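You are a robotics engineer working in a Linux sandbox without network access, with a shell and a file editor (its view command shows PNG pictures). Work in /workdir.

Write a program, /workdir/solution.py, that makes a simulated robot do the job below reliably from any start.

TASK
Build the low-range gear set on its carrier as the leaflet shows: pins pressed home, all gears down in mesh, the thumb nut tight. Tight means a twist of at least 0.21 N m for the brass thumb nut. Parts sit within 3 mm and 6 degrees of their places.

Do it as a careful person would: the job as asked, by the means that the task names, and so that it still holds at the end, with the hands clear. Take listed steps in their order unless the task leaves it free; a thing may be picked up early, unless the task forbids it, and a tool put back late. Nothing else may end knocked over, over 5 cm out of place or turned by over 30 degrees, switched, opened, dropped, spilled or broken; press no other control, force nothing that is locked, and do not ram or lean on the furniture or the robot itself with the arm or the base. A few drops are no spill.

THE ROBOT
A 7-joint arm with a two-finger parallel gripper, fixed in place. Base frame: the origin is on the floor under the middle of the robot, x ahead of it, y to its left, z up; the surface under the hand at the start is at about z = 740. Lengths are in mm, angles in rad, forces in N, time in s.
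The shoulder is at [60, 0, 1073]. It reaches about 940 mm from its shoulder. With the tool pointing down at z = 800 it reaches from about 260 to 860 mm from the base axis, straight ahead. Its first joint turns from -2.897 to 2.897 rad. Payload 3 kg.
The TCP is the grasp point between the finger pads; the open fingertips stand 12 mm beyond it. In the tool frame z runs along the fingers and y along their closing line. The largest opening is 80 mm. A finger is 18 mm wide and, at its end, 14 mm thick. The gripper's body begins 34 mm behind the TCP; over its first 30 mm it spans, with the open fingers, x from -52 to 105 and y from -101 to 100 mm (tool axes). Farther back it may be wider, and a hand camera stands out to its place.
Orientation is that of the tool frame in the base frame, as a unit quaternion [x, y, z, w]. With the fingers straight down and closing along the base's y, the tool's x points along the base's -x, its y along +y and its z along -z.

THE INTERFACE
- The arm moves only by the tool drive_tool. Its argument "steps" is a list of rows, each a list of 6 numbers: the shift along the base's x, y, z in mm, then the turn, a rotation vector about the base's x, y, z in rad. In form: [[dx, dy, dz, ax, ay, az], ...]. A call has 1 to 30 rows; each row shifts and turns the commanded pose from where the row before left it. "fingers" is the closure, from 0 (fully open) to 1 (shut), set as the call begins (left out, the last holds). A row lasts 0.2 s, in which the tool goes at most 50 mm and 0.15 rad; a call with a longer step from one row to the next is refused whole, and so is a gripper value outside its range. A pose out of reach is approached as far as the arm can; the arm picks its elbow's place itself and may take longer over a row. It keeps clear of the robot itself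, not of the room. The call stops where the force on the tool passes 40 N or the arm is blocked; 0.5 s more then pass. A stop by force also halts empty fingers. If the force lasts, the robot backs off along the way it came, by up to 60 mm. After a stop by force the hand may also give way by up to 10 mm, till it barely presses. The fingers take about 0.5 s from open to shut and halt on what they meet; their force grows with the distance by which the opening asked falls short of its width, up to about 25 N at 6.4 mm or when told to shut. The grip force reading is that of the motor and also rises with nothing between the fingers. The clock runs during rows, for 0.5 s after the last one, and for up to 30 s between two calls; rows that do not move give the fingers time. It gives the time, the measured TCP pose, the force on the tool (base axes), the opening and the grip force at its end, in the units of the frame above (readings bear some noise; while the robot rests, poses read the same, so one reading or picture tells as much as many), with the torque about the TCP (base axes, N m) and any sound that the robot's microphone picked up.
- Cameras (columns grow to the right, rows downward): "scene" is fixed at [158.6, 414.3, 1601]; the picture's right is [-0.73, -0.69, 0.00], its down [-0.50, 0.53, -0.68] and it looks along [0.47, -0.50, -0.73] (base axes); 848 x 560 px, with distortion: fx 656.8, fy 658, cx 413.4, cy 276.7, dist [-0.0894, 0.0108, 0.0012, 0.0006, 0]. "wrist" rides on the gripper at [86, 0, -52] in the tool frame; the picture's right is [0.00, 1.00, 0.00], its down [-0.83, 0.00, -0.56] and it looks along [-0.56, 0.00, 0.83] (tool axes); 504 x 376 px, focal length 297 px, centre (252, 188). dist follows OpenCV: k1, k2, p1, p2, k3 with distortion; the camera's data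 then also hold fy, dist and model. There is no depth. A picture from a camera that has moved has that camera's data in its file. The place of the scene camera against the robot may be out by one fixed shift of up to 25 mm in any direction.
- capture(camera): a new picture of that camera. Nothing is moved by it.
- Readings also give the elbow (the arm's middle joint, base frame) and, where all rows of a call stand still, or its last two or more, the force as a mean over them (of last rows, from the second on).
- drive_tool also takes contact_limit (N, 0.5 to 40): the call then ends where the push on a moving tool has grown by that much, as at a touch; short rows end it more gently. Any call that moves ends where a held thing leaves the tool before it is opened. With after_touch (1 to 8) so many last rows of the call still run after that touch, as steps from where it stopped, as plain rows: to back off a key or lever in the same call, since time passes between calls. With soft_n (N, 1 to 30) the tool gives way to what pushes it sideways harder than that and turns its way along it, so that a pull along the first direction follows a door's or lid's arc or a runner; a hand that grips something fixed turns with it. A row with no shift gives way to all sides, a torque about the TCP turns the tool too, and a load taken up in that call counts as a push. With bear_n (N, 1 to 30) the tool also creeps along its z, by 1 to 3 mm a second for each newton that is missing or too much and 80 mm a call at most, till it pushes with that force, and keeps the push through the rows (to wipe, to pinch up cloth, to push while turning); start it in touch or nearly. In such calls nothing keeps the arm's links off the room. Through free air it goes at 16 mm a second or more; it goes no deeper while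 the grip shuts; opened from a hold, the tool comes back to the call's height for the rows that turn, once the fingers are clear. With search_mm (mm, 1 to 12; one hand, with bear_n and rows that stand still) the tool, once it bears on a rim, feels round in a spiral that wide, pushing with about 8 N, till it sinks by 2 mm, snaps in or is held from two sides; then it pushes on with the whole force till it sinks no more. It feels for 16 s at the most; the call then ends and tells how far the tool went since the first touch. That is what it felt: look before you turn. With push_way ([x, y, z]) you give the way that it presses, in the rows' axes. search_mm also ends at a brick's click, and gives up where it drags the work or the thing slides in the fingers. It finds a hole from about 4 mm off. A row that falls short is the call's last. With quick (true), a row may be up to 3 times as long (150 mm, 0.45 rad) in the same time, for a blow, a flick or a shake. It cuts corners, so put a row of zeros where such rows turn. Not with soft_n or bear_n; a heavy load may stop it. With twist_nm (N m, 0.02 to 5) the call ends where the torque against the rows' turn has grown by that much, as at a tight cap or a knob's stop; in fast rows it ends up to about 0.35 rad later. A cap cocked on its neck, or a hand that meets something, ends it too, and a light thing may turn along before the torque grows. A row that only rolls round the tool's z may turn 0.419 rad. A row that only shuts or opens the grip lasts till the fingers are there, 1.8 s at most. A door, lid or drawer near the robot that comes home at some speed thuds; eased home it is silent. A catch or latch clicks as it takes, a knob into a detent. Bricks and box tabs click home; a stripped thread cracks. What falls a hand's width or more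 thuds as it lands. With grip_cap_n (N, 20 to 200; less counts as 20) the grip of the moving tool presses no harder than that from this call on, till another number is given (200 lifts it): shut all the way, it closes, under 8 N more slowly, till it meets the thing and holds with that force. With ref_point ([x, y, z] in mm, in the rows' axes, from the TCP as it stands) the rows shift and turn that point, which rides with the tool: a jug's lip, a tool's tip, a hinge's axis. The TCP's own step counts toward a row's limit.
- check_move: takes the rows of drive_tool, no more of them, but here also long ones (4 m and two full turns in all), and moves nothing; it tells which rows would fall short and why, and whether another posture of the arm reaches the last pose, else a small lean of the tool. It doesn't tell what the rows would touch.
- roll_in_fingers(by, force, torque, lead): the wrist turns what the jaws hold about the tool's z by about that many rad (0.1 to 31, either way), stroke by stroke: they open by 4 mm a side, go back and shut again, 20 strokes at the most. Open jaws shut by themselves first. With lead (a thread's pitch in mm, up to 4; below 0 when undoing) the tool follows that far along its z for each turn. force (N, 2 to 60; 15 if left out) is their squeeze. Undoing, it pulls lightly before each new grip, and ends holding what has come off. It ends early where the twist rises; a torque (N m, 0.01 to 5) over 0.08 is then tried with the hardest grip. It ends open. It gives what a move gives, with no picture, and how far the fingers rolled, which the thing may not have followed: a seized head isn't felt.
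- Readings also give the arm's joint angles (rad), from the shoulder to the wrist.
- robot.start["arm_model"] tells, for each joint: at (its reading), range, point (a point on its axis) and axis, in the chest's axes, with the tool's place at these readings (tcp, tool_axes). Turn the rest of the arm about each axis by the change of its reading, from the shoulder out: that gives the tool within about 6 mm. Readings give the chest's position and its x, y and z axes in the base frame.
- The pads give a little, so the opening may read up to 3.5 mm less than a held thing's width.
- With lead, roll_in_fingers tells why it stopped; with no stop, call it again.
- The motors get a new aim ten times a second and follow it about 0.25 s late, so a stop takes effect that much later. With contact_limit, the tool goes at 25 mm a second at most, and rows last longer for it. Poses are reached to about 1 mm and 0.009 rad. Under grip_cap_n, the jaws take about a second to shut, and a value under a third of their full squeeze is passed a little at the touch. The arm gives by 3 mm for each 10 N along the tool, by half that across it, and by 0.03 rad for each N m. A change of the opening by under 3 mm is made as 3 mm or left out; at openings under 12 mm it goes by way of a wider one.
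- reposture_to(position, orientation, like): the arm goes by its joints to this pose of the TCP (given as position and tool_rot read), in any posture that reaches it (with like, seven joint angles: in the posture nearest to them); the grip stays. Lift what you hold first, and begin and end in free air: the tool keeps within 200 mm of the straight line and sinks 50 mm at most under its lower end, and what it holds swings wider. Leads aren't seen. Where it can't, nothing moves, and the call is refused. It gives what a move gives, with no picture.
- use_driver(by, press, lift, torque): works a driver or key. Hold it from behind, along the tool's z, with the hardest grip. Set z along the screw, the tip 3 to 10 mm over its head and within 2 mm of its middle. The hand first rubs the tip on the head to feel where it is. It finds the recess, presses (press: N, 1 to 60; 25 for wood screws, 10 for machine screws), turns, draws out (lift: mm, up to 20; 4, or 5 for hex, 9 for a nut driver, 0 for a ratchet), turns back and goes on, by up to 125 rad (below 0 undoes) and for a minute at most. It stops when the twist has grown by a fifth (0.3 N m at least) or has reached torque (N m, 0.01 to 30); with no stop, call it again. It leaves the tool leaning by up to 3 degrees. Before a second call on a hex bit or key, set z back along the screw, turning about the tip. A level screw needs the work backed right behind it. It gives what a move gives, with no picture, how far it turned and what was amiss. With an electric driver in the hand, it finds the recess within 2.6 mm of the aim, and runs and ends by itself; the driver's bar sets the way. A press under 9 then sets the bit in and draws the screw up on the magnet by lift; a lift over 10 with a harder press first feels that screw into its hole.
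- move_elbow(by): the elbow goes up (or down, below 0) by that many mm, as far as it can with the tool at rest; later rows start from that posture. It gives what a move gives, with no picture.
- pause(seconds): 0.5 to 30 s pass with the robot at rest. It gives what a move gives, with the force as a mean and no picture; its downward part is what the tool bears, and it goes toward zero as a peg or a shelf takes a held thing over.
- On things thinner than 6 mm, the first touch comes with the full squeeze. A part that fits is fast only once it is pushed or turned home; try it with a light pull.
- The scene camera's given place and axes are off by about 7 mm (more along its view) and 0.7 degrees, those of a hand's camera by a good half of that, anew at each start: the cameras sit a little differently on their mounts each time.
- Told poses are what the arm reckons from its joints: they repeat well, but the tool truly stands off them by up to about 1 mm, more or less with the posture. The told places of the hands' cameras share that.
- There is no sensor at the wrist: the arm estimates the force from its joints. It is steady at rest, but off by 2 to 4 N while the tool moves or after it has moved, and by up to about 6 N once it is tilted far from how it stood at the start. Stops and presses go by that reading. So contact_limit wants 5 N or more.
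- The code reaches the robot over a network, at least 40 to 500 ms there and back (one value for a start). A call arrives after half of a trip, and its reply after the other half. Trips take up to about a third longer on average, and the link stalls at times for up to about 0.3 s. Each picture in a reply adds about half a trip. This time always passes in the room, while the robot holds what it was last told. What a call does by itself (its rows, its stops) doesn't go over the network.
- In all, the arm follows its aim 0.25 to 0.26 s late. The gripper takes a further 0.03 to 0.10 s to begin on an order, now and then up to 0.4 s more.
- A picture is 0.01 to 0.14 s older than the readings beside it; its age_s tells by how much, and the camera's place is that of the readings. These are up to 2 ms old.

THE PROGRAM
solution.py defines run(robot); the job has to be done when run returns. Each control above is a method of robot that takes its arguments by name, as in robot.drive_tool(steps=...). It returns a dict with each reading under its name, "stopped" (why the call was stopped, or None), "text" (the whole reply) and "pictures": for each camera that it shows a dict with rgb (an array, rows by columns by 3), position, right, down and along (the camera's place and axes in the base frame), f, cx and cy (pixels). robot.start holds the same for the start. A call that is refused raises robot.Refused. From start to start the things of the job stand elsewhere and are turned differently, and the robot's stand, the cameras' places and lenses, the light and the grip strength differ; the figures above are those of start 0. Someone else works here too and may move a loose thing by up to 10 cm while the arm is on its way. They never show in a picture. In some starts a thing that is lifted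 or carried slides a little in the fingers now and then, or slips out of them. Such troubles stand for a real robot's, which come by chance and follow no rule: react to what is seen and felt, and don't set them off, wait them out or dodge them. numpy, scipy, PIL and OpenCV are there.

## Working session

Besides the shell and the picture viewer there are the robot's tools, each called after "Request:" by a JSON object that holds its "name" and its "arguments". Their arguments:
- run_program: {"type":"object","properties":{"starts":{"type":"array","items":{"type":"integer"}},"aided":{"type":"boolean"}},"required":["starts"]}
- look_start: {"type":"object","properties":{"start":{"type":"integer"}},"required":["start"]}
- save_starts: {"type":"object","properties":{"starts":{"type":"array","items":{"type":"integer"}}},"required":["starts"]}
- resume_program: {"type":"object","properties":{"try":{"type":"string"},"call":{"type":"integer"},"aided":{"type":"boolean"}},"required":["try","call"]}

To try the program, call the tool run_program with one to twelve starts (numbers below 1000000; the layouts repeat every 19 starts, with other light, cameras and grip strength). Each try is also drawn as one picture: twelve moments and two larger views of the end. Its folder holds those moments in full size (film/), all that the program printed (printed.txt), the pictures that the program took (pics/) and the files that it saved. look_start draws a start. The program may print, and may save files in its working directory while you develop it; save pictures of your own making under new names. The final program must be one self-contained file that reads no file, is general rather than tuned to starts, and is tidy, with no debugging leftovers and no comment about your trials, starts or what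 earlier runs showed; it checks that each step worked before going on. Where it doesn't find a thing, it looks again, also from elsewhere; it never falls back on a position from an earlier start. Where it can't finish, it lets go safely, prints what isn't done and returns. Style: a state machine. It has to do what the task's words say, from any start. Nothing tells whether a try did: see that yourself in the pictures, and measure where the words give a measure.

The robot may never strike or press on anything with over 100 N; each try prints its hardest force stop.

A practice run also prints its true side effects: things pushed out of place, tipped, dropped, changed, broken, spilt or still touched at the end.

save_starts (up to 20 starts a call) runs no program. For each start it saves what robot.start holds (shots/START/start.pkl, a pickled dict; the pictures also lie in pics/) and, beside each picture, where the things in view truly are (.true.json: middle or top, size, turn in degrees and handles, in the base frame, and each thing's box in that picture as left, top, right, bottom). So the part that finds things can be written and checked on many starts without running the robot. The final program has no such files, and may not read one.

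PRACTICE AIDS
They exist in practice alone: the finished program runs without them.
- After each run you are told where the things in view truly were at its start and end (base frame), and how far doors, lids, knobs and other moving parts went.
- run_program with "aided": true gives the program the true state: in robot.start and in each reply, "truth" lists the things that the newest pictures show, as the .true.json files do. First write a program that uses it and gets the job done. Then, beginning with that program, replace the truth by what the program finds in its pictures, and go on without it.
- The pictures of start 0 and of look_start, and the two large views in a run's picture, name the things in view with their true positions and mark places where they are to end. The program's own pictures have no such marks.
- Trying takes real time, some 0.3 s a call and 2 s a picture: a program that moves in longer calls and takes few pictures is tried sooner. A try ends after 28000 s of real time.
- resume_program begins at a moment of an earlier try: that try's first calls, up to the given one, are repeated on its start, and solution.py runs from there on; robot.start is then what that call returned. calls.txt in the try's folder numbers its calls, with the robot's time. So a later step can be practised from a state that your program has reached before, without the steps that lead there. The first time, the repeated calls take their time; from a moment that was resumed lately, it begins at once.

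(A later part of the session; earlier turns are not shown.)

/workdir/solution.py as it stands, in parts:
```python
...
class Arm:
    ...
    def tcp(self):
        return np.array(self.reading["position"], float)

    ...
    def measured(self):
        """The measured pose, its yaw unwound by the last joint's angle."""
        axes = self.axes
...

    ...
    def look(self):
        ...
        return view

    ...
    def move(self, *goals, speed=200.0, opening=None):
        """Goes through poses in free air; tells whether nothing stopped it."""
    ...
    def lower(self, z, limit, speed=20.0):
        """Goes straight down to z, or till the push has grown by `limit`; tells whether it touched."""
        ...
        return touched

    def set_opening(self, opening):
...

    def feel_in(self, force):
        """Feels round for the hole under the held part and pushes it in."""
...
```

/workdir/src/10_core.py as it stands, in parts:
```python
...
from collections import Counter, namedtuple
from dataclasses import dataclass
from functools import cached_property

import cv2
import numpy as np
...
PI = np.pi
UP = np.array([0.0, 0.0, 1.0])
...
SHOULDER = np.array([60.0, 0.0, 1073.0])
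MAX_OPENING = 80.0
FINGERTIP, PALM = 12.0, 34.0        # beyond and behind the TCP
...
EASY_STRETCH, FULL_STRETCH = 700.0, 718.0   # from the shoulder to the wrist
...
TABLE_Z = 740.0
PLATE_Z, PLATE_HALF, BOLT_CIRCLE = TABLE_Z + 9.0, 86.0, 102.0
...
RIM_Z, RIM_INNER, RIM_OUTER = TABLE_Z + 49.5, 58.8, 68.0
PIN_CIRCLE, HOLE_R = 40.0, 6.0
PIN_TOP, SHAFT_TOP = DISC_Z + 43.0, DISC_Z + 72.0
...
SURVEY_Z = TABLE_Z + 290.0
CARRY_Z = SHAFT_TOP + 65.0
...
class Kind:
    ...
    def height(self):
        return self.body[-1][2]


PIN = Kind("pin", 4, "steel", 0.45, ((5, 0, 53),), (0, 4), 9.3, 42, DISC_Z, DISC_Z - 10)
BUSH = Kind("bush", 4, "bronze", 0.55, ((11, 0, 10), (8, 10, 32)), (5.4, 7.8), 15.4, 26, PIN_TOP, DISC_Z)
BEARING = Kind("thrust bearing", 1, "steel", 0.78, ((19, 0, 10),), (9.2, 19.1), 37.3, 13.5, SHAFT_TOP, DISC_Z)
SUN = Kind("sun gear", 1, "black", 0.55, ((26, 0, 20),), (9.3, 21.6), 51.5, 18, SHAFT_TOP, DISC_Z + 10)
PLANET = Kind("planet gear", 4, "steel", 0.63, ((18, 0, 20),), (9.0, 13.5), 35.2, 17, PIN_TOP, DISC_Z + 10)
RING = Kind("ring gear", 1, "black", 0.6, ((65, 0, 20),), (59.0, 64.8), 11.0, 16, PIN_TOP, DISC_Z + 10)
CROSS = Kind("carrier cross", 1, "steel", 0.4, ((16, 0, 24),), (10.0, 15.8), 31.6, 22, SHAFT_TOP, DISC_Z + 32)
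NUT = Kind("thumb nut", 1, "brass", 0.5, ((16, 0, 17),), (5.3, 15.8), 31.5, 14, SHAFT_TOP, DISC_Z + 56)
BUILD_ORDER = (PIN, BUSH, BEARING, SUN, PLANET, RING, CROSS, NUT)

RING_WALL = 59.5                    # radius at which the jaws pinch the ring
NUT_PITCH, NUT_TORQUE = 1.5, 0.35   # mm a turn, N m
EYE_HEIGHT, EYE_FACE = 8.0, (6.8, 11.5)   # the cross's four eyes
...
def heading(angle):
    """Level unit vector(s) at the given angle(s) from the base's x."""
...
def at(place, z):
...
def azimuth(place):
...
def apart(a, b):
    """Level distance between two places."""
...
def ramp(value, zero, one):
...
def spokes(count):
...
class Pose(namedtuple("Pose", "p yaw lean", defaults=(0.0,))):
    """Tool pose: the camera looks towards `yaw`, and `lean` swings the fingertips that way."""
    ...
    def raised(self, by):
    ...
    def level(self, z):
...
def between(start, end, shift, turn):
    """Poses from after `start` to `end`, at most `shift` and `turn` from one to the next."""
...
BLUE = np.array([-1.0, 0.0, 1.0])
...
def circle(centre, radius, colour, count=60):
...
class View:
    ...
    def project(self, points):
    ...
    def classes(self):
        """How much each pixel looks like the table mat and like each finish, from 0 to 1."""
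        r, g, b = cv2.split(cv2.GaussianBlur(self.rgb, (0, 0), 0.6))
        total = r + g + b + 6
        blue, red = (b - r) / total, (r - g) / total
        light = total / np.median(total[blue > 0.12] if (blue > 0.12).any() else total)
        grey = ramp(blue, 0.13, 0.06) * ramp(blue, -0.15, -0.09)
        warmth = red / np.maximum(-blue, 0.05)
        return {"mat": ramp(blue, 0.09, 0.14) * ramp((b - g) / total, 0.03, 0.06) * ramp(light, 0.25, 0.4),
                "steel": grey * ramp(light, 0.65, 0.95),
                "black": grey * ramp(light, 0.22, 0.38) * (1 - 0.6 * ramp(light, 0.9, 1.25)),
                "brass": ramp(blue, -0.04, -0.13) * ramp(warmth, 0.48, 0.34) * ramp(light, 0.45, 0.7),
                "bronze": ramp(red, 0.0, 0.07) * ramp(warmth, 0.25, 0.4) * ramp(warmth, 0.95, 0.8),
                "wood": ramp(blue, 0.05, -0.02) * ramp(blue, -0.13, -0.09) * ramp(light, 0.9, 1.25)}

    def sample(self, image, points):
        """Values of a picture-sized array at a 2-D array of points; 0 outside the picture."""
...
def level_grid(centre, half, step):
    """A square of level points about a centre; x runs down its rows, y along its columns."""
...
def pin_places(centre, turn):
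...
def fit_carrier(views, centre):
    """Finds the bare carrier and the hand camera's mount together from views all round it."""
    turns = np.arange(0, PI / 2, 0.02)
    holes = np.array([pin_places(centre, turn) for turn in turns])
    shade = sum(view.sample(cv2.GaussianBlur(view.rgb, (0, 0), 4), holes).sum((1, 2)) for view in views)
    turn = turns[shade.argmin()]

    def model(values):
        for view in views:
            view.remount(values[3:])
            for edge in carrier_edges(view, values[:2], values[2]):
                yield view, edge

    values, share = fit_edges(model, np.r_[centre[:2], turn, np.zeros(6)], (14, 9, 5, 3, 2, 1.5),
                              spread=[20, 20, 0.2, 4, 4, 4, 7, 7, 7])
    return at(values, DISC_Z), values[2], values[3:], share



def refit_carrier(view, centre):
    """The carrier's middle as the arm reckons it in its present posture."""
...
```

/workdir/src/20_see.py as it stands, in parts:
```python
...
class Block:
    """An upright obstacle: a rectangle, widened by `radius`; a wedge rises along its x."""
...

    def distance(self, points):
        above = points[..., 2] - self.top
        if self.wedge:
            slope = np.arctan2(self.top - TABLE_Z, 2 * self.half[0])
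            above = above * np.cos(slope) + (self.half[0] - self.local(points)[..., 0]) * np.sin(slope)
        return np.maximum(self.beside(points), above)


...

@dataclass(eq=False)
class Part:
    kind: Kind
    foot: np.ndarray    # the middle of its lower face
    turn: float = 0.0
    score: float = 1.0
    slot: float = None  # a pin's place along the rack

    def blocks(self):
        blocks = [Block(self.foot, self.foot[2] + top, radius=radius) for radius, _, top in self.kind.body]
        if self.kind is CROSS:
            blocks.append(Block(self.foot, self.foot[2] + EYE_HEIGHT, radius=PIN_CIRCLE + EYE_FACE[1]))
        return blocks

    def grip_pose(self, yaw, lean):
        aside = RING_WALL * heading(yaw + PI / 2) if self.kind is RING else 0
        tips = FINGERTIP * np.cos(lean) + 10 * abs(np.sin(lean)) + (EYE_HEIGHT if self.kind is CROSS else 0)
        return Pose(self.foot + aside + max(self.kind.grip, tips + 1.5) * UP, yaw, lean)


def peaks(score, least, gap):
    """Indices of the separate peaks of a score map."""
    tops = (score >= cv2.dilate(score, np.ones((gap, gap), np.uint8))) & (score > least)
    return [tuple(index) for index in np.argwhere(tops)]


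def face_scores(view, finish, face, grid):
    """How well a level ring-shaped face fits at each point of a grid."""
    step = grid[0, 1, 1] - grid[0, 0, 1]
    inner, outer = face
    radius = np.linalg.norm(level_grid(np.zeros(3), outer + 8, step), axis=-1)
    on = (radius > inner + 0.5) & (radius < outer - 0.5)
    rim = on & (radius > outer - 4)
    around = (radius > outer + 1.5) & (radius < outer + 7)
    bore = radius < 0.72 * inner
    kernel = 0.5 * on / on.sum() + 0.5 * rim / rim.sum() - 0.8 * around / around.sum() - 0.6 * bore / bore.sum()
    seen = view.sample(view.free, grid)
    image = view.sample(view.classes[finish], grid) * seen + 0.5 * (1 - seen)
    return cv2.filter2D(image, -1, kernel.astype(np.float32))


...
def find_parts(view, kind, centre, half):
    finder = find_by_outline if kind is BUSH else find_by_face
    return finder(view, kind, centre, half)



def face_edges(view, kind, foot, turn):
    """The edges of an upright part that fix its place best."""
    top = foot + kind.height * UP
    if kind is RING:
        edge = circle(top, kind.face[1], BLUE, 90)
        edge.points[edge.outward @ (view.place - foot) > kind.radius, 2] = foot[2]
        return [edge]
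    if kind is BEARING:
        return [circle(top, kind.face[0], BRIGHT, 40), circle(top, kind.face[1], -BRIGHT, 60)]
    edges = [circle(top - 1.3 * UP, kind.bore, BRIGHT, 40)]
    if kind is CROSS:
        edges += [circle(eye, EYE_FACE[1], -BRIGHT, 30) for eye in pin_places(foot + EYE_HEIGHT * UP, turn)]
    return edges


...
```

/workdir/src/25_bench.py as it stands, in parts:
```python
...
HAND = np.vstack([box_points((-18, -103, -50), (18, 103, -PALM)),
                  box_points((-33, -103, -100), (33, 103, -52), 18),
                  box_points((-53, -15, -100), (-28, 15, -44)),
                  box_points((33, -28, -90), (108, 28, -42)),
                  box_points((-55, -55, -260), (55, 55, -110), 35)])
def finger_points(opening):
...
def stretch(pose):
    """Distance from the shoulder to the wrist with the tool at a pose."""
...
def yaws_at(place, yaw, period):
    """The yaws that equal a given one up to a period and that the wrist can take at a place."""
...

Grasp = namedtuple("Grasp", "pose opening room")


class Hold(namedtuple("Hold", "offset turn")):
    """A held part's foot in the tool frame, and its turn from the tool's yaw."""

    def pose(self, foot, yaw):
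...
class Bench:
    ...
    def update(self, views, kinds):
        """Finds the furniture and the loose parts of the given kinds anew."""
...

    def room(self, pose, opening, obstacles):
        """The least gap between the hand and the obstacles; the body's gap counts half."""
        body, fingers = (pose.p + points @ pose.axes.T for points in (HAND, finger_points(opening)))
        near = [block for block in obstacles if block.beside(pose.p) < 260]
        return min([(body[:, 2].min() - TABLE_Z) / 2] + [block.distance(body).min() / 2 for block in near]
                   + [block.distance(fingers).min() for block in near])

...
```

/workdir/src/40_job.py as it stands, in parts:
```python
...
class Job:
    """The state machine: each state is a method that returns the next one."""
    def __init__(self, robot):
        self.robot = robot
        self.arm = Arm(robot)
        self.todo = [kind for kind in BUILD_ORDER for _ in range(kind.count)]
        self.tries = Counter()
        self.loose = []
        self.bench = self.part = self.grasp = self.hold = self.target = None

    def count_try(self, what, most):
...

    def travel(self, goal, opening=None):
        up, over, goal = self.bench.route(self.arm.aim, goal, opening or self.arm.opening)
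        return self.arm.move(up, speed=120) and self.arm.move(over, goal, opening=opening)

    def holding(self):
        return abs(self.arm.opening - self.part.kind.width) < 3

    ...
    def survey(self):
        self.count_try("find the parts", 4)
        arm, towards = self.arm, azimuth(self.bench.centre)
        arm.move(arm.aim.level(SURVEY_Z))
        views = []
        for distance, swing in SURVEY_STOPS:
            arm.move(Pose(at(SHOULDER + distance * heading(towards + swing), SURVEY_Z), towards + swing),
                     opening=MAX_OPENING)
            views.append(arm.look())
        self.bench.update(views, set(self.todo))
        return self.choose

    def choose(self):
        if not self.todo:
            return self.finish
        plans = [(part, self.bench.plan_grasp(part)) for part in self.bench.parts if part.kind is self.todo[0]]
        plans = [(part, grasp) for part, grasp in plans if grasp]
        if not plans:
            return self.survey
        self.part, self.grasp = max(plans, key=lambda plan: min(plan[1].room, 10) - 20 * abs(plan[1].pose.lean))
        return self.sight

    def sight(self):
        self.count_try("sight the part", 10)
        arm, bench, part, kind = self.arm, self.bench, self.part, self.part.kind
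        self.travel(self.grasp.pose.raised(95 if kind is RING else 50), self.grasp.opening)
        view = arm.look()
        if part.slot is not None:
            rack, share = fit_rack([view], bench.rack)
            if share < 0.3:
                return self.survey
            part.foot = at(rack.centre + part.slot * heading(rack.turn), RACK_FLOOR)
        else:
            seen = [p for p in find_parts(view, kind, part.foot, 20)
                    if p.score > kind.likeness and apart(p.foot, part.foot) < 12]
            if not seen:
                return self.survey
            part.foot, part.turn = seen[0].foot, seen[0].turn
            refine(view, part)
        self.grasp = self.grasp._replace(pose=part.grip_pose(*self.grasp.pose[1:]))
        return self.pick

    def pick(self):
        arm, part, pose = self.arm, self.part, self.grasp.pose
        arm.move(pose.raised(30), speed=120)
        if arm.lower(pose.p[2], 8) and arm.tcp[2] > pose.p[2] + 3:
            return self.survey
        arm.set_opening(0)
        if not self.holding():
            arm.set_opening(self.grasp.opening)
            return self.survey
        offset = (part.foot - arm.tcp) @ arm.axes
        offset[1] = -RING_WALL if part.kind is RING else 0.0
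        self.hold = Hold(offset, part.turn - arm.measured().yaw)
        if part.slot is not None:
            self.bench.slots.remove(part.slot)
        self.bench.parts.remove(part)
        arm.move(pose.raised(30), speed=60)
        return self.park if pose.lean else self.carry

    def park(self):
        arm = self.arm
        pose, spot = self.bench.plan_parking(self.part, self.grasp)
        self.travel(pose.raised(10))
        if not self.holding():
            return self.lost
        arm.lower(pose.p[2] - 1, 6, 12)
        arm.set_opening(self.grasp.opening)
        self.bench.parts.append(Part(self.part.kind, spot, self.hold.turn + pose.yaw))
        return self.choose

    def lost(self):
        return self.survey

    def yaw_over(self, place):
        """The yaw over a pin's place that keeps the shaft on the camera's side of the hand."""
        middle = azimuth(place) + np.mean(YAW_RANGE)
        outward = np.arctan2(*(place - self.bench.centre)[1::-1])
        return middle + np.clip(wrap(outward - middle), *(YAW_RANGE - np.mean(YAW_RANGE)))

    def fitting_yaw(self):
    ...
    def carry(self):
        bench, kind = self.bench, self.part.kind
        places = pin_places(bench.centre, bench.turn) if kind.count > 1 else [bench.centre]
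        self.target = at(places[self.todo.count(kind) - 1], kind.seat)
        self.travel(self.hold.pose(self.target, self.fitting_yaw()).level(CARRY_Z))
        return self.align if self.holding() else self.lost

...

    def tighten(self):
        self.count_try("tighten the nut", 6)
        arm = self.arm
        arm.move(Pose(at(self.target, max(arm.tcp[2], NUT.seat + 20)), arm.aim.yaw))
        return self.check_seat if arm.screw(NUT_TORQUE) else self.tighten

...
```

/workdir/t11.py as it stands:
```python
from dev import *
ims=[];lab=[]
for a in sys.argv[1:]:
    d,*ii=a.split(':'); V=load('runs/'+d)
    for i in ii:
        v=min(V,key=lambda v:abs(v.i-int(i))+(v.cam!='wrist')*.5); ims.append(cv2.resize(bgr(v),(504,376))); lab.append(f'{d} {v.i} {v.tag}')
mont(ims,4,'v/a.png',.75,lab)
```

```bash
cd /workdir && python3 t11.py 011_start6:89:94:97:114:117:289:292:404 011_start9:104:220:224:232 && cat mont.py
```

```text
import cv2,numpy as np
def mont(ims,cols,path,s=1.0,labels=None):
    out=[]
    h=max(i.shape[0] for i in ims);w=max(i.shape[1] for i in ims)
    for k,i in enumerate(ims):
        if i.ndim==2: i=cv2.cvtColor(i,cv2.COLOR_GRAY2BGR)
        j=np.zeros((h,w,3),np.uint8); j[:i.shape[0],:i.shape[1]]=i
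        j=cv2.resize(j,None,fx=s,fy=s,interpolation=cv2.INTER_CUBIC if s>1 else cv2.INTER_AREA)
        if labels: cv2.putText(j,str(labels[k]),(3,14),0,.45,(0,255,255),1)
        out.append(j)
    while len(out)%cols: out.append(out[0]*0)
    cv2.imwrite(path,np.vstack([np.hstack(out[i:i+cols]) for i in range(0,len(out),cols)]))
```

View /workdir/v/a.png

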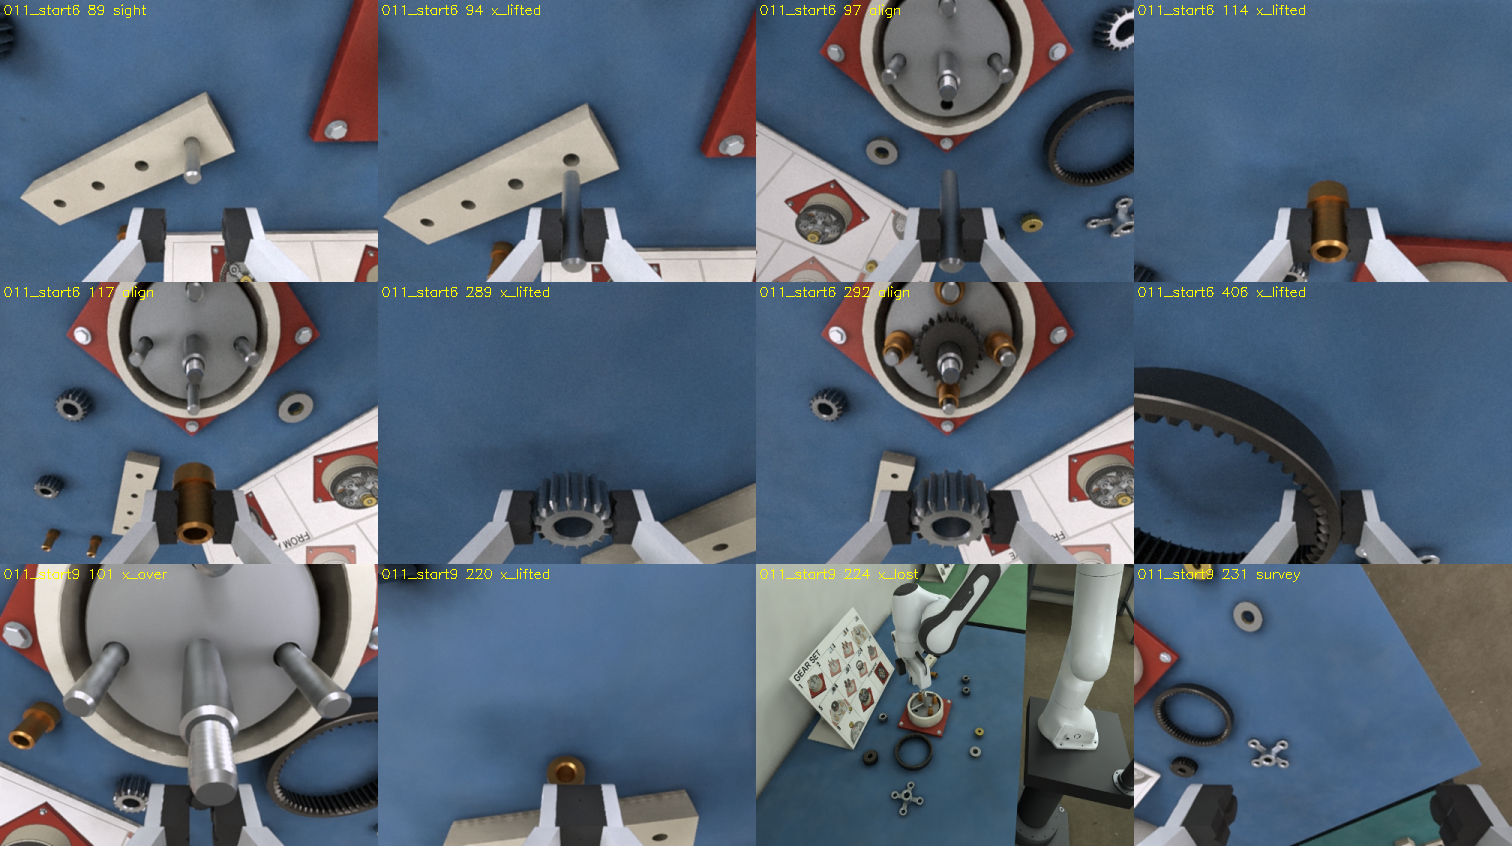

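```bash
cd /workdir && cp -r src src_v1 && python3 - <<'E'
import re
def sub(path, old, new):
    s=open(path).read(); assert s.count(old)==1,(path,old,s.count(old)); open(path,'w').write(s.replace(old,new))
c='src/10_core.py'
sub(c,'from dataclasses import dataclass\n','from dataclasses import dataclass, field, replace\n')
sub(c,'''        return self.body[-1][2]

''','''        return self.body[-1][2]

    def shell(self, grown=0.0):
        """Points `grown` outside its surface, about its middle, with its axis up."""
        tubes = [(0, radius + grown, low - grown, high + grown) for radius, low, high in self.body]
        if self is RING:
            tubes.append((0, RING_BORE - grown, -grown, self.height + grown))
        if self is CROSS:
            tubes += [(eye, EYE_FACE[1] + grown, -grown, EYE_HEIGHT + grown) for eye in pin_places(0, 0)]
        return np.vstack([centre + radius * spokes(12 if radius < 30 else 36) + (z - self.height / 2) * UP
                          for centre, radius, low, high in tubes
                          for z in np.linspace(low, high, 2 + int((high - low) / 12))])

''')
sub(c,'RING_WALL = 59.5                    # radius at which the jaws pinch the ring','RING_BORE, RING_WALL = 55.0, 59.5   # radii of the ring\'s teeth, and of the jaws\' pinch on it')
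sub(c,'''                "steel": grey''','''                "red": ramp(red, 0.1, 0.18) * ramp(warmth, 0.68, 0.8),
                "steel": grey''')
sub(c,'''values[3:], share



def refit''','''values[3:], share


def refit''')
s='src/20_see.py'
t=open(s).read(); a=t.index('@dataclass(eq=False)'); b=t.index('def peaks')
t=t[:a]+'''@dataclass(eq=False)
class Part:
    kind: Kind
    foot: np.ndarray    # the middle of its lower face
    turn: float = 0.0
    score: float = 1.0
    slot: float = None  # a pin's place along the rack
    stray: bool = False  # whether it is anywhere but upright on the mat or in the rack
    axis: np.ndarray = field(default_factory=UP.copy)

    @property
    def middle(self):
        return self.foot + self.kind.height / 2 * self.axis

    @property
    def points(self):
        tip = Rotation.align_vectors([self.axis], [UP])[0]
        return self.middle + (tip * Rotation.from_euler("z", self.turn)).apply(self.kind.shell())

    def tilt(self, yaw):
        """How far its top leans towards the camera of a hand with that yaw, from -1 up."""
        return (np.arctan2(-self.axis @ heading(yaw), self.axis[2]) + 1) % (2 * PI) - 1

    def either_way_up(self):
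        if self.kind in (BUSH, CROSS):
            return [self]
        ways = [self, replace(self, foot=2 * self.middle - self.foot, axis=-self.axis)]
        return [part for part in ways if part.axis[2] > -0.3]

    def blocks(self):
        if self.axis[2] < 1:
            turn, points = np.arctan2(self.axis[1], self.axis[0]), self.points
            half = np.abs((points - self.middle) @ heading([turn, turn + PI / 2]).T).max(0)
            return [Block(self.middle, points[:, 2].max(), tuple(half), turn)]
        blocks = [Block(self.foot, self.foot[2] + top, radius=radius) for radius, _, top in self.kind.body]
        if self.kind is CROSS:
            blocks.append(Block(self.foot, self.foot[2] + EYE_HEIGHT, radius=PIN_CIRCLE + EYE_FACE[1]))
        return blocks

    def grip_pose(self, yaw, lean):
        """Where the TCP takes it, high enough for the fingertips to clear what it rests on."""
        point = self.foot + self.kind.grip * self.axis + (self.kind is RING) * RING_WALL * heading(yaw + PI / 2)
        floor = self.foot[2] + (self.kind is CROSS) * EYE_HEIGHT if self.axis[2] > 0.9 else self.points[:, 2].min()
        tips = FINGERTIP * np.cos(lean) + 9 * abs(np.sin(lean))
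        return Pose(at(point, max(point[2], floor + tips + 1.5)), yaw, lean)


'''+t[b:]
t=t.replace("    return finder(view, kind, centre, half)\n\n\n\n","    return finder(view, kind, centre, half)\n\n\n")
t+='''

def fit_pose(views, kind, place, obstacles):
    """The pose near a place in which a part best fills the hull that views from all round leave."""
    things = [cv2.GaussianBlur((view.classes["mat"] + view.classes["red"]) * view.free, (0, 0), 1) for view in views]
    inner, outer = kind.shell(-1.5), kind.shell(3.0)

    def hull(points):
        return 1 - np.max([view.sample(ground, points) for view, ground in zip(views, things)], 0)

    random, count = np.random.default_rng(0), 1500
    middles = place + random.normal(size=(count, 3)) * (6 + kind.radius / 2)
    turns = Rotation.from_quat(random.normal(size=(count, 4)))
    for spread in np.geomspace(5, 0.2, 25):
        points, around = (shell @ turns.as_matrix().transpose(0, 2, 1) for shell in (inner, outer))
        middles[:, 2] = np.maximum(middles[:, 2], TABLE_Z + 1.5 - points[..., 2].min(1))
        points, around = points + middles[:, None], around + middles[:, None]
        free = np.all([block.distance(points) > 0 for block in obstacles], 0)
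        finish = np.mean([view.sample(view.classes[kind.finish], points) for view in views], 0)
        scores = (free * (0.75 * hull(points) + 0.25 * finish)).mean(1) - 0.6 * hull(around).mean(1)
        order = np.argsort(-scores)
        middle, axes, score = middles[order[0]], turns[order[0]].as_matrix(), scores[order[0]]
        best = np.repeat(order[:50], 10)
        middles = middles[best] + random.normal(size=(len(best), 3)) * spread
        turns = Rotation.from_rotvec(random.normal(size=(len(best), 3)) * spread / np.abs(inner).max()) * turns[best]
    axis = axes[:, 2] if axes[2, 2] > 0 or kind in (BUSH, CROSS) else -axes[:, 2]
    axis = UP if axis[2] > 0.99 else axis
    return Part(kind, middle - kind.height / 2 * axis, np.arctan2(axes[1, 0], axes[0, 0]), score, None, True, axis)
'''
open(s,'w').write(t)

b='src/25_bench.py'
sub(b,'''Grasp = namedtuple("Grasp", "pose opening room")


class Hold(namedtuple("Hold", "offset turn")):
    """A held part's foot in the tool frame, and its turn from the tool's yaw."""
''','''def parking_lean(kind, upright):
    """The lean at which to set down a part that would stand at the lean `upright`, and whether it then stands."""
    least = 0.88 - np.arccos((8 - kind.grip) / 69)      # any further, and the gripper's plug meets the table
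    slack = 0.0 if kind is PIN else 0.5                 # from this much tilt, the part rocks upright
    quarters = max(np.ceil((least - slack - upright) / (PI / 2)), 0)
    return float(np.clip(upright + quarters * PI / 2, least, max(LEANS))), quarters == 0


LEANS = (0.0, -0.25, 0.25, -0.45, 0.42, -0.65)
NO_LOAD = np.zeros((0, 3))

Grasp = namedtuple("Grasp", "part pose opening room")


class Hold(namedtuple("Hold", "offset turn points")):
    """A held part's foot, its turn from the tool's yaw, and its surface, in the tool frame."""
''')
t=open(b).read(); a=t.index('    def room(self')
t=t[:a]+'''    def suspects(self, views):
        """Places where the views show something on the mat or the plate that isn't accounted for."""
        grid = level_grid(at(self.table.centre, TABLE_Z + 7), max(self.table.half), 3.0)
        strange = np.zeros(grid.shape[:2], np.float32)
        for view in views:
            thing = np.clip(1 - view.classes["mat"] - view.classes["red"], 0, 1) * view.free
            for block in self.obstacles():
                if PLATE_Z < block.top < np.inf and block.beside(view.place) < 600:
                    cv2.fillConvexPoly(thing, cv2.convexHull(view.project(block.corners(5)).astype(np.int32)), 0)
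            near = np.linalg.norm(grid - view.place, axis=-1) < 520
            strange = np.maximum(strange, cv2.GaussianBlur(view.sample(thing, grid), (0, 0), 1.3) * near)
        strange = ((strange > 0.5) & (self.table.beside(grid) < -15)).astype(np.uint8)
        count, labels = cv2.connectedComponents(strange)
        return [grid[labels == k].mean(0) for k in range(1, count) if np.count_nonzero(labels == k) > 12]

    def room(self, pose, opening, obstacles, load=NO_LOAD):
        """The least gap between the hand, with its load, and the obstacles; the body's gap counts half."""
        body, fingers = (pose.p + points @ pose.axes.T for points in (HAND, np.vstack([finger_points(opening), load])))
        near = [block for block in obstacles if block.beside(pose.p) < 300]
        return min([body[:, 2].min() - TABLE_Z] + [block.distance(body).min() / 2 for block in near]
                   + [block.distance(fingers).min() for block in near])

    def plan_views(self, place):
        """Up to four poses from which the camera sees a place from different sides."""
        obstacles = self.obstacles()
        for height in (140.0, 200.0, 290.0):
            poses = [Pose(at(place - (0.67 * height - 51) * heading(yaw), TABLE_Z + height), yaw)
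                     for yaw in yaws_at(place, azimuth(place), PI / 4)]
            poses = [pose for pose in poses if stretch(pose) < FULL_STRETCH and self.room(pose, MAX_OPENING, obstacles) > 8]
            if len(poses) >= 3:
                break
        return [poses[k] for k in np.linspace(0, len(poses) - 1, min(len(poses), 4)).round().astype(int)]

    def plan_grasp(self, found):
        """The grasp with the most room; it leans only to right a part, or where an upright hand can't get at it."""
        obstacles, towards = self.obstacles(but=found), azimuth(found.foot)
        yaws = (yaws_at(found.foot, towards, PI / 16) if found.axis[2] == 1 else
                yaws_at(found.foot, np.arctan2(found.axis[1], found.axis[0]), PI))
        best, best_worth = None, -np.inf
        for lean in LEANS:
            if best_worth > 6:
                break
            for part, yaw, play in product(found.either_way_up(), yaws, (18.0, 9.0)):
                pose = part.grip_pose(yaw, lean)
                if stretch(pose) > FULL_STRETCH:
                    continue
                room = self.room(pose, part.kind.width + play, obstacles)
                left = parking_lean(part.kind, lean - part.tilt(yaw))[0] - lean + part.tilt(yaw)
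                worth = (min(room, 10) + 3 * min(room - 3, 0) + 0.1 * play - 0.5 * abs(yaw - towards) - 10 * abs(left)
                         - (4 + 2 * abs(lean) if lean else 0) - max(stretch(pose) - EASY_STRETCH, 0) / 2)
                if worth > best_worth:
                    best, best_worth = Grasp(part, pose, part.kind.width + play, room), worth
        return best

    def plan_parking(self, grasp, hold):
        """The pose that sets a held part down, upright if it can, at the nearest roomy spot."""
        obstacles, part = self.obstacles(), grasp.part
        lean, _ = parking_lean(part.kind, grasp.pose.lean - part.tilt(grasp.pose.yaw))
        spots = at(SHOULDER, TABLE_Z) + np.vstack([distance * heading(azimuth(part.foot) + np.arange(-1.5, 1.5, 0.05))
                                                   for distance in range(420, 640, 30)])
        gaps = np.min([block.beside(spots) - (60 if block.top > RIM_Z else 0) for block in obstacles]
                      + [-self.table.beside(spots) - 60], 0) - np.abs(part.kind.shell()).max()
        for spot in spots[np.argsort(0.03 * np.linalg.norm(spots - part.foot, axis=1) - np.minimum(gaps, 45))]:
            for yaw in sorted(azimuth(spot) + np.array([-PI, PI]) / 2, key=lambda yaw: abs(yaw - grasp.pose.yaw)):
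                load = hold.points @ Pose(spot, yaw, lean).axes.T
                pose = Pose(spot - at(load.mean(0), load[:, 2].min()), yaw, lean)
                if self.room(pose, grasp.opening, obstacles, hold.points) > 6:
                    return pose, spot
        return None

    def route(self, start, goal, opening, load=NO_LOAD):
        """Poses from start to goal: up, across at the lowest height that clears everything, and down."""
        obstacles = self.obstacles()
        lowest = TABLE_Z + 45 + load[:, 2].max() if len(load) else CARRY_Z
        for z in np.arange(lowest, SURVEY_Z + 15, 15):
            corners = [start.level(max(z, start.p[2])), goal.level(max(z, goal.p[2]))]
            wanted = np.clip(min(self.room(pose, opening, obstacles, load) for pose in corners) - 1, 6, 12)
            if all(self.room(pose, opening, obstacles, load) > wanted for pose in between(*corners, 15, 0.15)):
                break
        return corners + [goal]
'''
open(b,'w').write(t)
sub(c,'from functools import cached_property\n','from functools import cached_property\nfrom itertools import product\n')
sub(s,'''    def distance(self, points):''','''    def corners(self, grown):
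        """Points round its foot and its top, `grown` outside it."""
        local = np.sign(spokes(16) + 1e-6)[:, :2] * self.half + (self.radius + grown) * spokes(16)[:, :2]
        foot = at(self.centre, TABLE_Z) + local @ heading([self.turn, self.turn + PI / 2])
        return np.vstack([foot, foot[(local[:, 0] > 0) | (not self.wedge)] + (self.top - TABLE_Z) * UP])

    def distance(self, points):''')

j='src/40_job.py'
t=open(j).read()
a=t.index('    def travel(self'); e=t.index('    def holding')
t=t[:a]+'''    def travel(self, goal, opening):
        """Takes the empty hand to a pose; tells whether it got there."""
        up, over, goal = self.bench.route(self.arm.aim, goal, opening)
        return self.arm.move(up, speed=120) and self.arm.move(over, goal, opening=opening)

    def convey(self, goal):
        """Takes the held part to a pose; tells whether both got there."""
        path = self.bench.route(self.arm.aim, goal, self.arm.opening, self.hold.points)
        return self.arm.move(*path, speed=100) and self.holding()

'''+t[e:]
a=t.index('        self.bench.update(views'); e=t.index('    def sight(self')
t=t[:a]+'''        self.bench.update(views, set(self.todo))
        self.suspects = self.bench.suspects(views)
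        return self.examine

    def examine(self):
        """Seeks the parts that aren't standing anywhere, by close looks at what else the survey saw."""
        arm, bench = self.arm, self.bench
        missing = Counter(self.todo) - Counter(part.kind for part in bench.parts)
        if not (missing and self.suspects):
            return self.choose
        self.suspects.sort(key=lambda place: -apart(place, self.part.foot if self.part else bench.centre))
        place = self.suspects.pop()
        views = [arm.look() for pose in bench.plan_views(place) if self.travel(pose, MAX_OPENING)]
        if len(views) > 1:
            near = [block for block in bench.obstacles() if block.beside(place) < 100]
            part = max((fit_pose(views, kind, place, near) for kind in missing), key=lambda part: part.score)
            self.seen = part
            if part.score > 0.5:
                bench.parts.append(part)
        return self.examine

    def choose(self):
        if not self.todo:
            return self.finish
        plans = [(part, self.bench.plan_grasp(part)) for part in self.bench.parts if part.kind is self.todo[0]]
        plans = [(part, grasp) for part, grasp in plans if grasp]
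        if not plans:
            return self.survey
        self.part, self.grasp = max(plans, key=lambda plan: 30 * plan[0].stray + min(plan[1].room, 10)
                                    - 20 * abs(plan[1].pose.lean))
        return self.sight

'''+t[e:]
t=t.replace('''self.grasp.opening)
        view = arm.look()
        if part.slot''','''self.grasp.opening)
        if part.stray:
            return self.pick
        view = arm.look()
        if part.slot''')
a=t.index('    def pick(self'); e=t.index('    def yaw_over')
t=t[:a]+'''    def pick(self):
        arm, part, pose = self.arm, self.grasp.part, self.grasp.pose
        arm.move(pose.raised(30), speed=120)
        if arm.lower(pose.p[2], 8) and arm.tcp[2] > pose.p[2] + 3:
            return self.survey
        arm.set_opening(0)
        if not self.holding():
            arm.set_opening(self.grasp.opening)
            return self.survey
        offset = (part.foot - arm.tcp) @ arm.axes
        offset[1] = -RING_WALL if part.kind is RING else 0.0
        self.hold = Hold(offset, part.turn - arm.measured().yaw, (part.points - arm.tcp) @ arm.axes)
        if part.slot is not None:
            self.bench.slots.remove(part.slot)
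        self.bench.parts.remove(self.part)
        if not (arm.move(pose.raised(25), speed=60) and self.holding()):
            return self.lost
        return self.park if pose.lean or part.stray else self.carry

    def park(self):
        arm = self.arm
        pose, spot = self.bench.plan_parking(self.grasp, self.hold)
        if not self.convey(pose.raised(22)):
            return self.lost
        arm.lower(pose.p[2] - 1, 6, 10)
        arm.set_opening(self.grasp.opening)
        self.bench.parts.append(Part(self.part.kind, spot, self.hold.turn + pose.yaw))
        return self.choose

    def lost(self):
        return self.survey

'''+t[e:]
a=t.index('        self.travel(self.hold.pose(self.target'); e=t.index('    def tighten')
t=t[:a]+'''        over = self.hold.pose(self.target, self.fitting_yaw())
        share = min((PLATE_HALF + 50 + kind.radius) / apart(self.part.foot, bench.centre), 1)
        beside = self.hold.pose(at(bench.centre + share * (self.part.foot - bench.centre), TABLE_Z), over.yaw)
        low = bench.route(self.arm.aim, beside, self.arm.opening, self.hold.points)[1]
        return self.align if self.convey(low) and self.convey(over.level(SHAFT_TOP + 20 + kind.grip)) else self.lost

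    def align(self):
        arm, bench, kind = self.arm, self.bench, self.part.kind
        view = arm.look()
        if self.has_slid(view):
            return self.park
        self.place = self.target + refit_carrier(view, bench.centre) - bench.centre
        arm.move(self.hold.pose(at(self.place, kind.entry + 12), arm.aim.yaw), speed=100)
        return self.fit if self.holding() else self.lost

    def has_slid(self, view):
        return False

    def fit(self):
        """Lowers the held part as far as the hand can go, feeling for the hole or the mesh on the way."""
        arm, kind = self.arm, self.part.kind
        grip, yaw = self.hold.offset[2], arm.aim.yaw
        lowest = kind.seat + grip - 1.5
        enough = lowest + 5.5
        if kind.count == 1 and lowest < SHAFT_TOP - PALM + 1.5:
            lowest = SHAFT_TOP - PALM + 1.5
            enough = lowest + 1.5
        if kind is NUT:
            enough = SHAFT_TOP + grip - 3
        for twist in (0, 1, -1, 0.5, -0.5) if kind in (PLANET, RING) else (0, 0):
            if twist:
                arm.move(arm.aim.level(max(arm.tcp[2] + 3, PIN_TOP - 6 + grip)), speed=40)
                arm.move(self.hold.pose(self.place, yaw + 2.1 * twist / kind.radius).level(arm.aim.p[2]))
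            arm.lower(lowest, 10, 12)
            if arm.tcp[2] > enough and kind is not RING and self.holding():
                arm.feel_in(10)
            if not self.holding():
                return self.lost
            if arm.tcp[2] < enough:
                arm.set_opening(kind.width + 9)
                return self.tighten if kind is NUT else self.check_seat
        return self.park

    def feel_top(self, pose, opening, top):
        """Touches a part from above, with the jaws astride its bore; tells how far its top is above `top`."""
        arm = self.arm
        arm.move(arm.aim.level(pose.p[2]), speed=100)
        arm.move(pose, opening=opening)
        arm.lower(top + FINGERTIP - 2, 8, 12)
        return arm.tcp[2] - FINGERTIP - top

    def check_seat(self):
        arm, kind = self.arm, self.part.kind
        held, top = arm.aim, kind.seat + kind.height
        highs = [0.0]
        if kind is RING:
            across = Pose(2 * self.place - held.p, held.yaw)
            highs = [self.feel_top(pose.level(SHAFT_TOP + 20), 0, top) for pose in (across, held)]
        elif kind in (SUN, PLANET, CROSS):
            highs = [self.feel_top(held.raised(20), 21, top)]
        self.highs = highs
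        arm.move(arm.aim.level(SHAFT_TOP + 25), speed=100)
        if max(highs) > 2:
            self.count_try("seat the part", 4)
            arm.set_opening(kind.width + 9)
            arm.lower(max(kind.seat + highs[-1] + self.hold.offset[2], held.p[2]), 8)
            arm.set_opening(0)
            arm.move(arm.aim.level(max(arm.tcp[2], PIN_TOP - 6 + kind.grip)), speed=30)
            return self.fit
        self.bench.fitted.append(Part(kind, self.target))
        self.todo.pop(0)
        if kind is PIN:
            self.loose.append(self.target)
        return self.press_pins

    def press_pins(self):
        arm = self.arm
        if "pop" in arm.heard:
            self.count_try("press the pins home", 4)
            self.loose = [part.foot for part in self.bench.fitted if part.kind is PIN]
            if self.part.kind is BUSH:
                self.loose = [self.target]
        arm.heard.clear()
        if not self.loose:
            return self.choose
        place = self.loose.pop()
        pose = Pose(at(place, PIN_TOP + FINGERTIP), self.yaw_over(place))
        arm.move(pose.level(SHAFT_TOP + 25), opening=0)
        arm.move(pose.raised(6), speed=100)
        arm.lower(pose.p[2] - 7, 32, 8)
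        self.pressed = arm.reading
        arm.move(pose.level(SHAFT_TOP + 25), speed=100)
        return self.press_pins

'''+t[e:]
t=t.replace("        self.loose = []\n        self.bench =","        self.loose, self.suspects = [], []\n        self.bench =")
t=t.replace('self.count_try("find the parts", 4)','self.count_try("find the parts", 6)')
open(j,'w').write(t)
sub(s,"finder = find_by_outline if kind is BUSH else find_by_face","finder = find_by_outline if kind in (PIN, BUSH) else find_by_face")
E
cat > spy.py <<'E'

import pickle as _pk, time as _tm, traceback as _tb
np.set_printoptions(precision=1, suppress=True, linewidth=200)
class Spy:
    def __init__(s, r):
        s._r = r; s.start = r.start; s.Refused = r.Refused; s.log = []; s.tag = ''; s.info = {}; s.truth = []; s._add('start', {}, r.start)
    def _add(s, name, kw, rep):
        d = {k: v for k, v in rep.items() if k != 'pictures'}
        d['pictures'] = {c: {**p, 'rgb': cv2.imencode('.png', np.asarray(p['rgb']))[1]} for c, p in rep.get('pictures', {}).items()}
        d['info'] = _pk.loads(_pk.dumps(s.info))
        if name == 'capture': s.truth = rep.get('truth') or []
        s.log.append((name, s.tag, kw, d))
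        if name != 'start' and (rep.get('stopped') or 'heard' in rep.get('text', '')):
            print('      #%d' % (len(s.log) - 1), {k: v for k, v in kw.items() if k != 'steps'}, rep.get('position'), rep.get('contact_force'), rep.get('grip_width'), str(rep['stopped']).split(': ')[-1].replace('the force on the tool ','')[:30], rep.get('heard', ''))
    def __getattr__(s, name):
        f = getattr(s._r, name)
        def g(**kw):
            rep = f(**kw); s._add(name, kw, rep); return rep
        return g
    def nearest(s, kind, ref):
        T = sorted([t for t in s.truth if t['name'] == _NM.get(kind.name, kind.name)], key=lambda t: np.linalg.norm(t['centre'] - ref))
        return T[0] if T else None
_NM = {'pin': 'planet pin', 'bush': 'bronze bush', 'thumb nut': 'brass thumb nut'}
def _inhand(job):
    arm = job.arm; ref = arm.tcp + arm.axes @ job.hold.offset + job.part.kind.height / 2 * UP
    t = job.robot.nearest(job.part.kind, ref)
    return ((t['centre'] - ref) @ arm.axes, t['tilt']) if t else (np.zeros(3), -1)
def _blk(b): return b and (b.centre, b.top, b.half, b.turn, b.radius, b.wedge)
HOOK = None
def run(robot):
    spy = Spy(robot); job = Job(spy); state = job.locate_carrier; arm = job.arm
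    def info():
        B = job.bench
        spy.info = dict(mount=arm.mount, cast=arm.cast, kind=job.part and job.part.kind.name, foot=job.part and job.part.foot, hold=job.hold and tuple(job.hold)[:2], target=job.target, centre=B and B.centre, turn=B and B.turn, left=len(job.todo))
        if B and B.table and spy.tag in ('survey', 'examine', 'sight'):
            spy.info.update(table=_blk(B.table), leaflet=_blk(B.leaflet), rack=_blk(B.rack), parts=[(p.kind.name, p.foot, p.turn, p.score, p.slot, p.stray, p.axis) for p in B.parts], fitted=[(p.kind.name, p.foot) for p in B.fitted], suspects=job.suspects, todo=[k.name for k in job.todo])
    try:
        while state:
            name = spy.tag = state.__name__; info(); job.seen = job.pressed = job.highs = None
            print('%4.0f #%d' % (arm.reading['time_s'], len(spy.log) - 1), name, job.todo[0].name if job.todo else '', len(job.todo), *((job.part.foot, np.array([*job.grasp.pose[1:], job.grasp.room])) if name == 'pick' else (job.hold.offset, arm.opening) if name in ('carry', 'fit', 'park') else ()))
            state = state(); nxt = state and state.__name__
            if name == 'align': print('      truth inhand %s tilt %d' % _inhand(job))
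            if job.seen:
                p = job.seen; t = spy.nearest(p.kind, p.middle)
                print('      seen', p.kind.name, p.middle, 'tilt %.0f score %.2f' % (np.degrees(np.arccos(p.axis[2])), p.score), 'true', t and (t['centre'], t['tilt']))
            if job.pressed: print('      ok press', job.pressed['position'][2], job.pressed['contact_force'][2])
            if job.highs and job.highs != [0.0]: print('      ok highs' if max(job.highs) < 2 else '      HIGH', np.array(job.highs))
            if HOOK: state = HOOK(job, name, state)
    except Exception: print(_tb.format_exc())
    finally:
        _pk.dump(spy.log, open('log.pkl', 'wb')); print(' ' * 3000)
E
cat > exp.py <<'E'

def _slid(self, view):
    d, tilt = _inhand(self)
    return np.abs(d).max() > 4.5 or 5 < tilt < 175
Job.has_slid = _slid
E
cat src/*.py spy.py exp.py > solution.py && python3 -c "
import solution as s, numpy as np
for k in s.BUILD_ORDER: print(k.name,len(k.shell()), s.parking_lean(k,0.42-1.57), s.parking_lean(k,0.42-1.71), s.Part(k,np.array([0,0,740.])).points[:,2].min())
print(s.Part(s.BUSH,np.array([0,0,740.]),axis=-s.UP).points[:,2].min())
import scipy; print(scipy.__version__)"
```

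```text
pin 72 (-1.1500000000000001, np.True_) (0.2807963267948965, np.False_) 740.0
bush 60 (-0.9547191749246843, np.True_) (-0.9547191749246843, np.True_) 740.0
thrust bearing 24 (-0.770591123132791, np.True_) (0.2807963267948965, np.False_) 740.0
sun gear 36 (-0.836236061922126, np.True_) (-0.836236061922126, np.True_) 740.0
planet gear 36 (-0.8216038228726038, np.True_) (-0.8216038228726038, np.True_) 740.0
ring gear 216 (-0.8069996992927934, np.True_) (-0.8069996992927934, np.True_) 740.0
carrier cross 144 (-0.8951134666041757, np.True_) (-0.8951134666041757, np.True_) 740.0
thumb nut 36 (-0.7778628091422924, np.True_) (0.2807963267948965, np.False_) 740.0
708.0
1.16.1
```

```bash
cd /workdir && cat > ed.py <<'E'
def sub(path, old, new):
    path={'c':'src/10_core.py','s':'src/20_see.py','b':'src/25_bench.py','a':'src/30_arm.py','j':'src/40_job.py'}.get(path,path)
    s=open(path).read(); assert s.count(old)==1,(path,old,s.count(old)); open(path,'w').write(s.replace(old,new))
def between(path, a, b, new):
    path={'c':'src/10_core.py','s':'src/20_see.py','b':'src/25_bench.py','a':'src/30_arm.py','j':'src/40_job.py'}.get(path,path)
    s=open(path).read(); i=s.index(a); k=s.index(b,i) if b else len(s); open(path,'w').write(s[:i]+new+s[k:])
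E
python3 - <<'E'
from ed import *
sub('j',"""        self.bench.parts.append(Part(self.part.kind, spot, self.hold.turn + pose.yaw))
""","""        self.part = Part(self.part.kind, spot, self.hold.turn + pose.yaw)
        self.bench.parts.append(self.part)
""")
sub('j',"30 * plan[0].stray + min","30 * (plan[0].stray or plan[0] is self.part) + min")
sub('s',"""    if kind is BEARING:
        return""","""    if kind is PIN:
        return [circle(top - UP, kind.radius, BLUE, 40)]
    if kind is BEARING:
        return""")
E
cat > exp2.py <<'E'

import random as _rnd
SEQ = [PIN, BUSH, PLANET, PIN, NUT, PIN, BUSH]
def HOOK(job, name, state):
    arm = job.arm
    if name == 'locate_carrier':
        job.seq = list(SEQ); job.todo.sort(key=lambda k: k is not job.seq[0]); job.dropped = False
    if name == 'park':
        job.robot.tag = 'x_parked'; arm.look(); t = job.robot.nearest(job.part.kind, job.part.foot)
        print('      parked', job.part.foot, t and (t['centre'], t['tilt']), 'aim', arm.aim.p, np.round(arm.aim[1:], 2).tolist(), arm.reading['joint angles'])
    if name == 'pick' and state.__name__ == 'park':
        job.robot.tag = 'x_lifted'; arm.look(); t = job.robot.nearest(job.part.kind, arm.tcp)
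        print('      lifted', arm.opening, t and ((t['centre'] - arm.tcp) @ arm.axes, t['tilt']), 'model', job.hold.points.mean(0))
    if name == 'pick' and state.__name__ == 'carry':
        job.tries.clear()
        pose, spot = job.bench.plan_parking(job.grasp, job.hold)
        if job.dropped:
            job.robot.tag = 'x_again'; arm.look(); print('      RECOVERED %s tilt %d' % _inhand(job))
            job.dropped = False; job.seq.pop(0)
            if not job.seq: job.park(); return None
            job.park(); job.todo.sort(key=lambda k: k is not job.seq[0]); return job.choose
        job.dropped = True
        job.convey(Pose(at(spot, 795 if job.part.kind is PIN else 790), pose.yaw, -0.6 if job.part.kind is PIN else -1.3))
        arm.set_opening(job.grasp.opening)
        return job.lost
    return state
E
cat src/*.py spy.py exp.py exp2.py > solution.py && python3 -c "import solution"
```

```text
(no output)
```

Request:
{"name": "run_program", "arguments": {"starts": [0], "aided": true}}

```text
start 0: the program ran to its end; ended at 2157 s after 1207 calls; force stops 1, the hardest at 40 N; side effects: none; picture: runs/013_start0/film.png
truly, at the start (base frame, mm): bronze bush middle [613.0, -1.0, 756.0], turned -48.0 degrees; planet gear middle [551.0, -362.0, 750.0], turned -82.0 degrees; bronze bush middle [381.0, -489.0, 756.0], turned -157.0 degrees; planet gear middle [758.0, -387.0, 750.0], turned 75.0 degrees; bronze bush middle [700.0, -235.0, 756.0], turned -68.0 degrees; planet gear middle [517.0, -435.0, 750.0], turned -171.0 degrees; bronze bush middle [485.0, -271.0, 756.0], turned -154.0 degrees; planet gear middle [590.0, -524.0, 750.0], turned -164.0 degrees; thrust bearing middle [709.0, -84.0, 745.0], turned 118.0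 degrees; sun gear middle [836.0, 193.0, 750.0], turned -79.0 degrees; ring gear middle [398.0, 2.0, 750.0], turned 122.0 degrees; carrier cross middle [599.0, 235.0, 752.0], turned 126.0 degrees; planet pin middle [654.0, -329.0, 770.0], turned -91.0 degrees; planet pin middle [653.0, -373.0, 770.0], turned -91.0 degrees; planet pin middle [652.0, -417.0, 770.0], turned -91.0 degrees; planet pin middle [652.0, -461.0, 770.0], turned -91.0 degrees
truly, at the end (base frame, mm): bronze bush middle [631.0, -18.0, 750.0], turned -77.0 degrees; planet gear middle [551.0, -362.0, 750.0], turned -82.0 degrees; bronze bush middle [389.0, -502.0, 756.0], turned -67.0 degrees; bronze bush middle [700.0, -235.0, 756.0], turned -68.0 degrees; planet gear middle [519.0, -435.0, 750.0], turned 82.0 degrees; bronze bush middle [485.0, -271.0, 756.0], turned -154.0 degrees; thrust bearing middle [709.0, -84.0, 745.0], turned 118.0 degrees; sun gear middle [836.0, 193.0, 750.0], turned -79.0 degrees; ring gear middle [398.0, 2.0, 750.0], turned 122.0 degrees; carrier cross middle [599.0, 235.0, 752.0], turned 126.0 degrees; planet pin middle [399.0, -261.0, 745.0], turned -3.0 degrees; planet pin middle [441.0, -372.0, 745.0], turned -44.0 degrees; planet pin middle [410.0, -285.0, 766.0], turned 111.0 degrees; brass thumb nut middle [601.0, 117.0, 748.0], turned -175.0 degrees; pin holder middle [653.0, -395.0, 750.0], turned -91.0 degrees
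```

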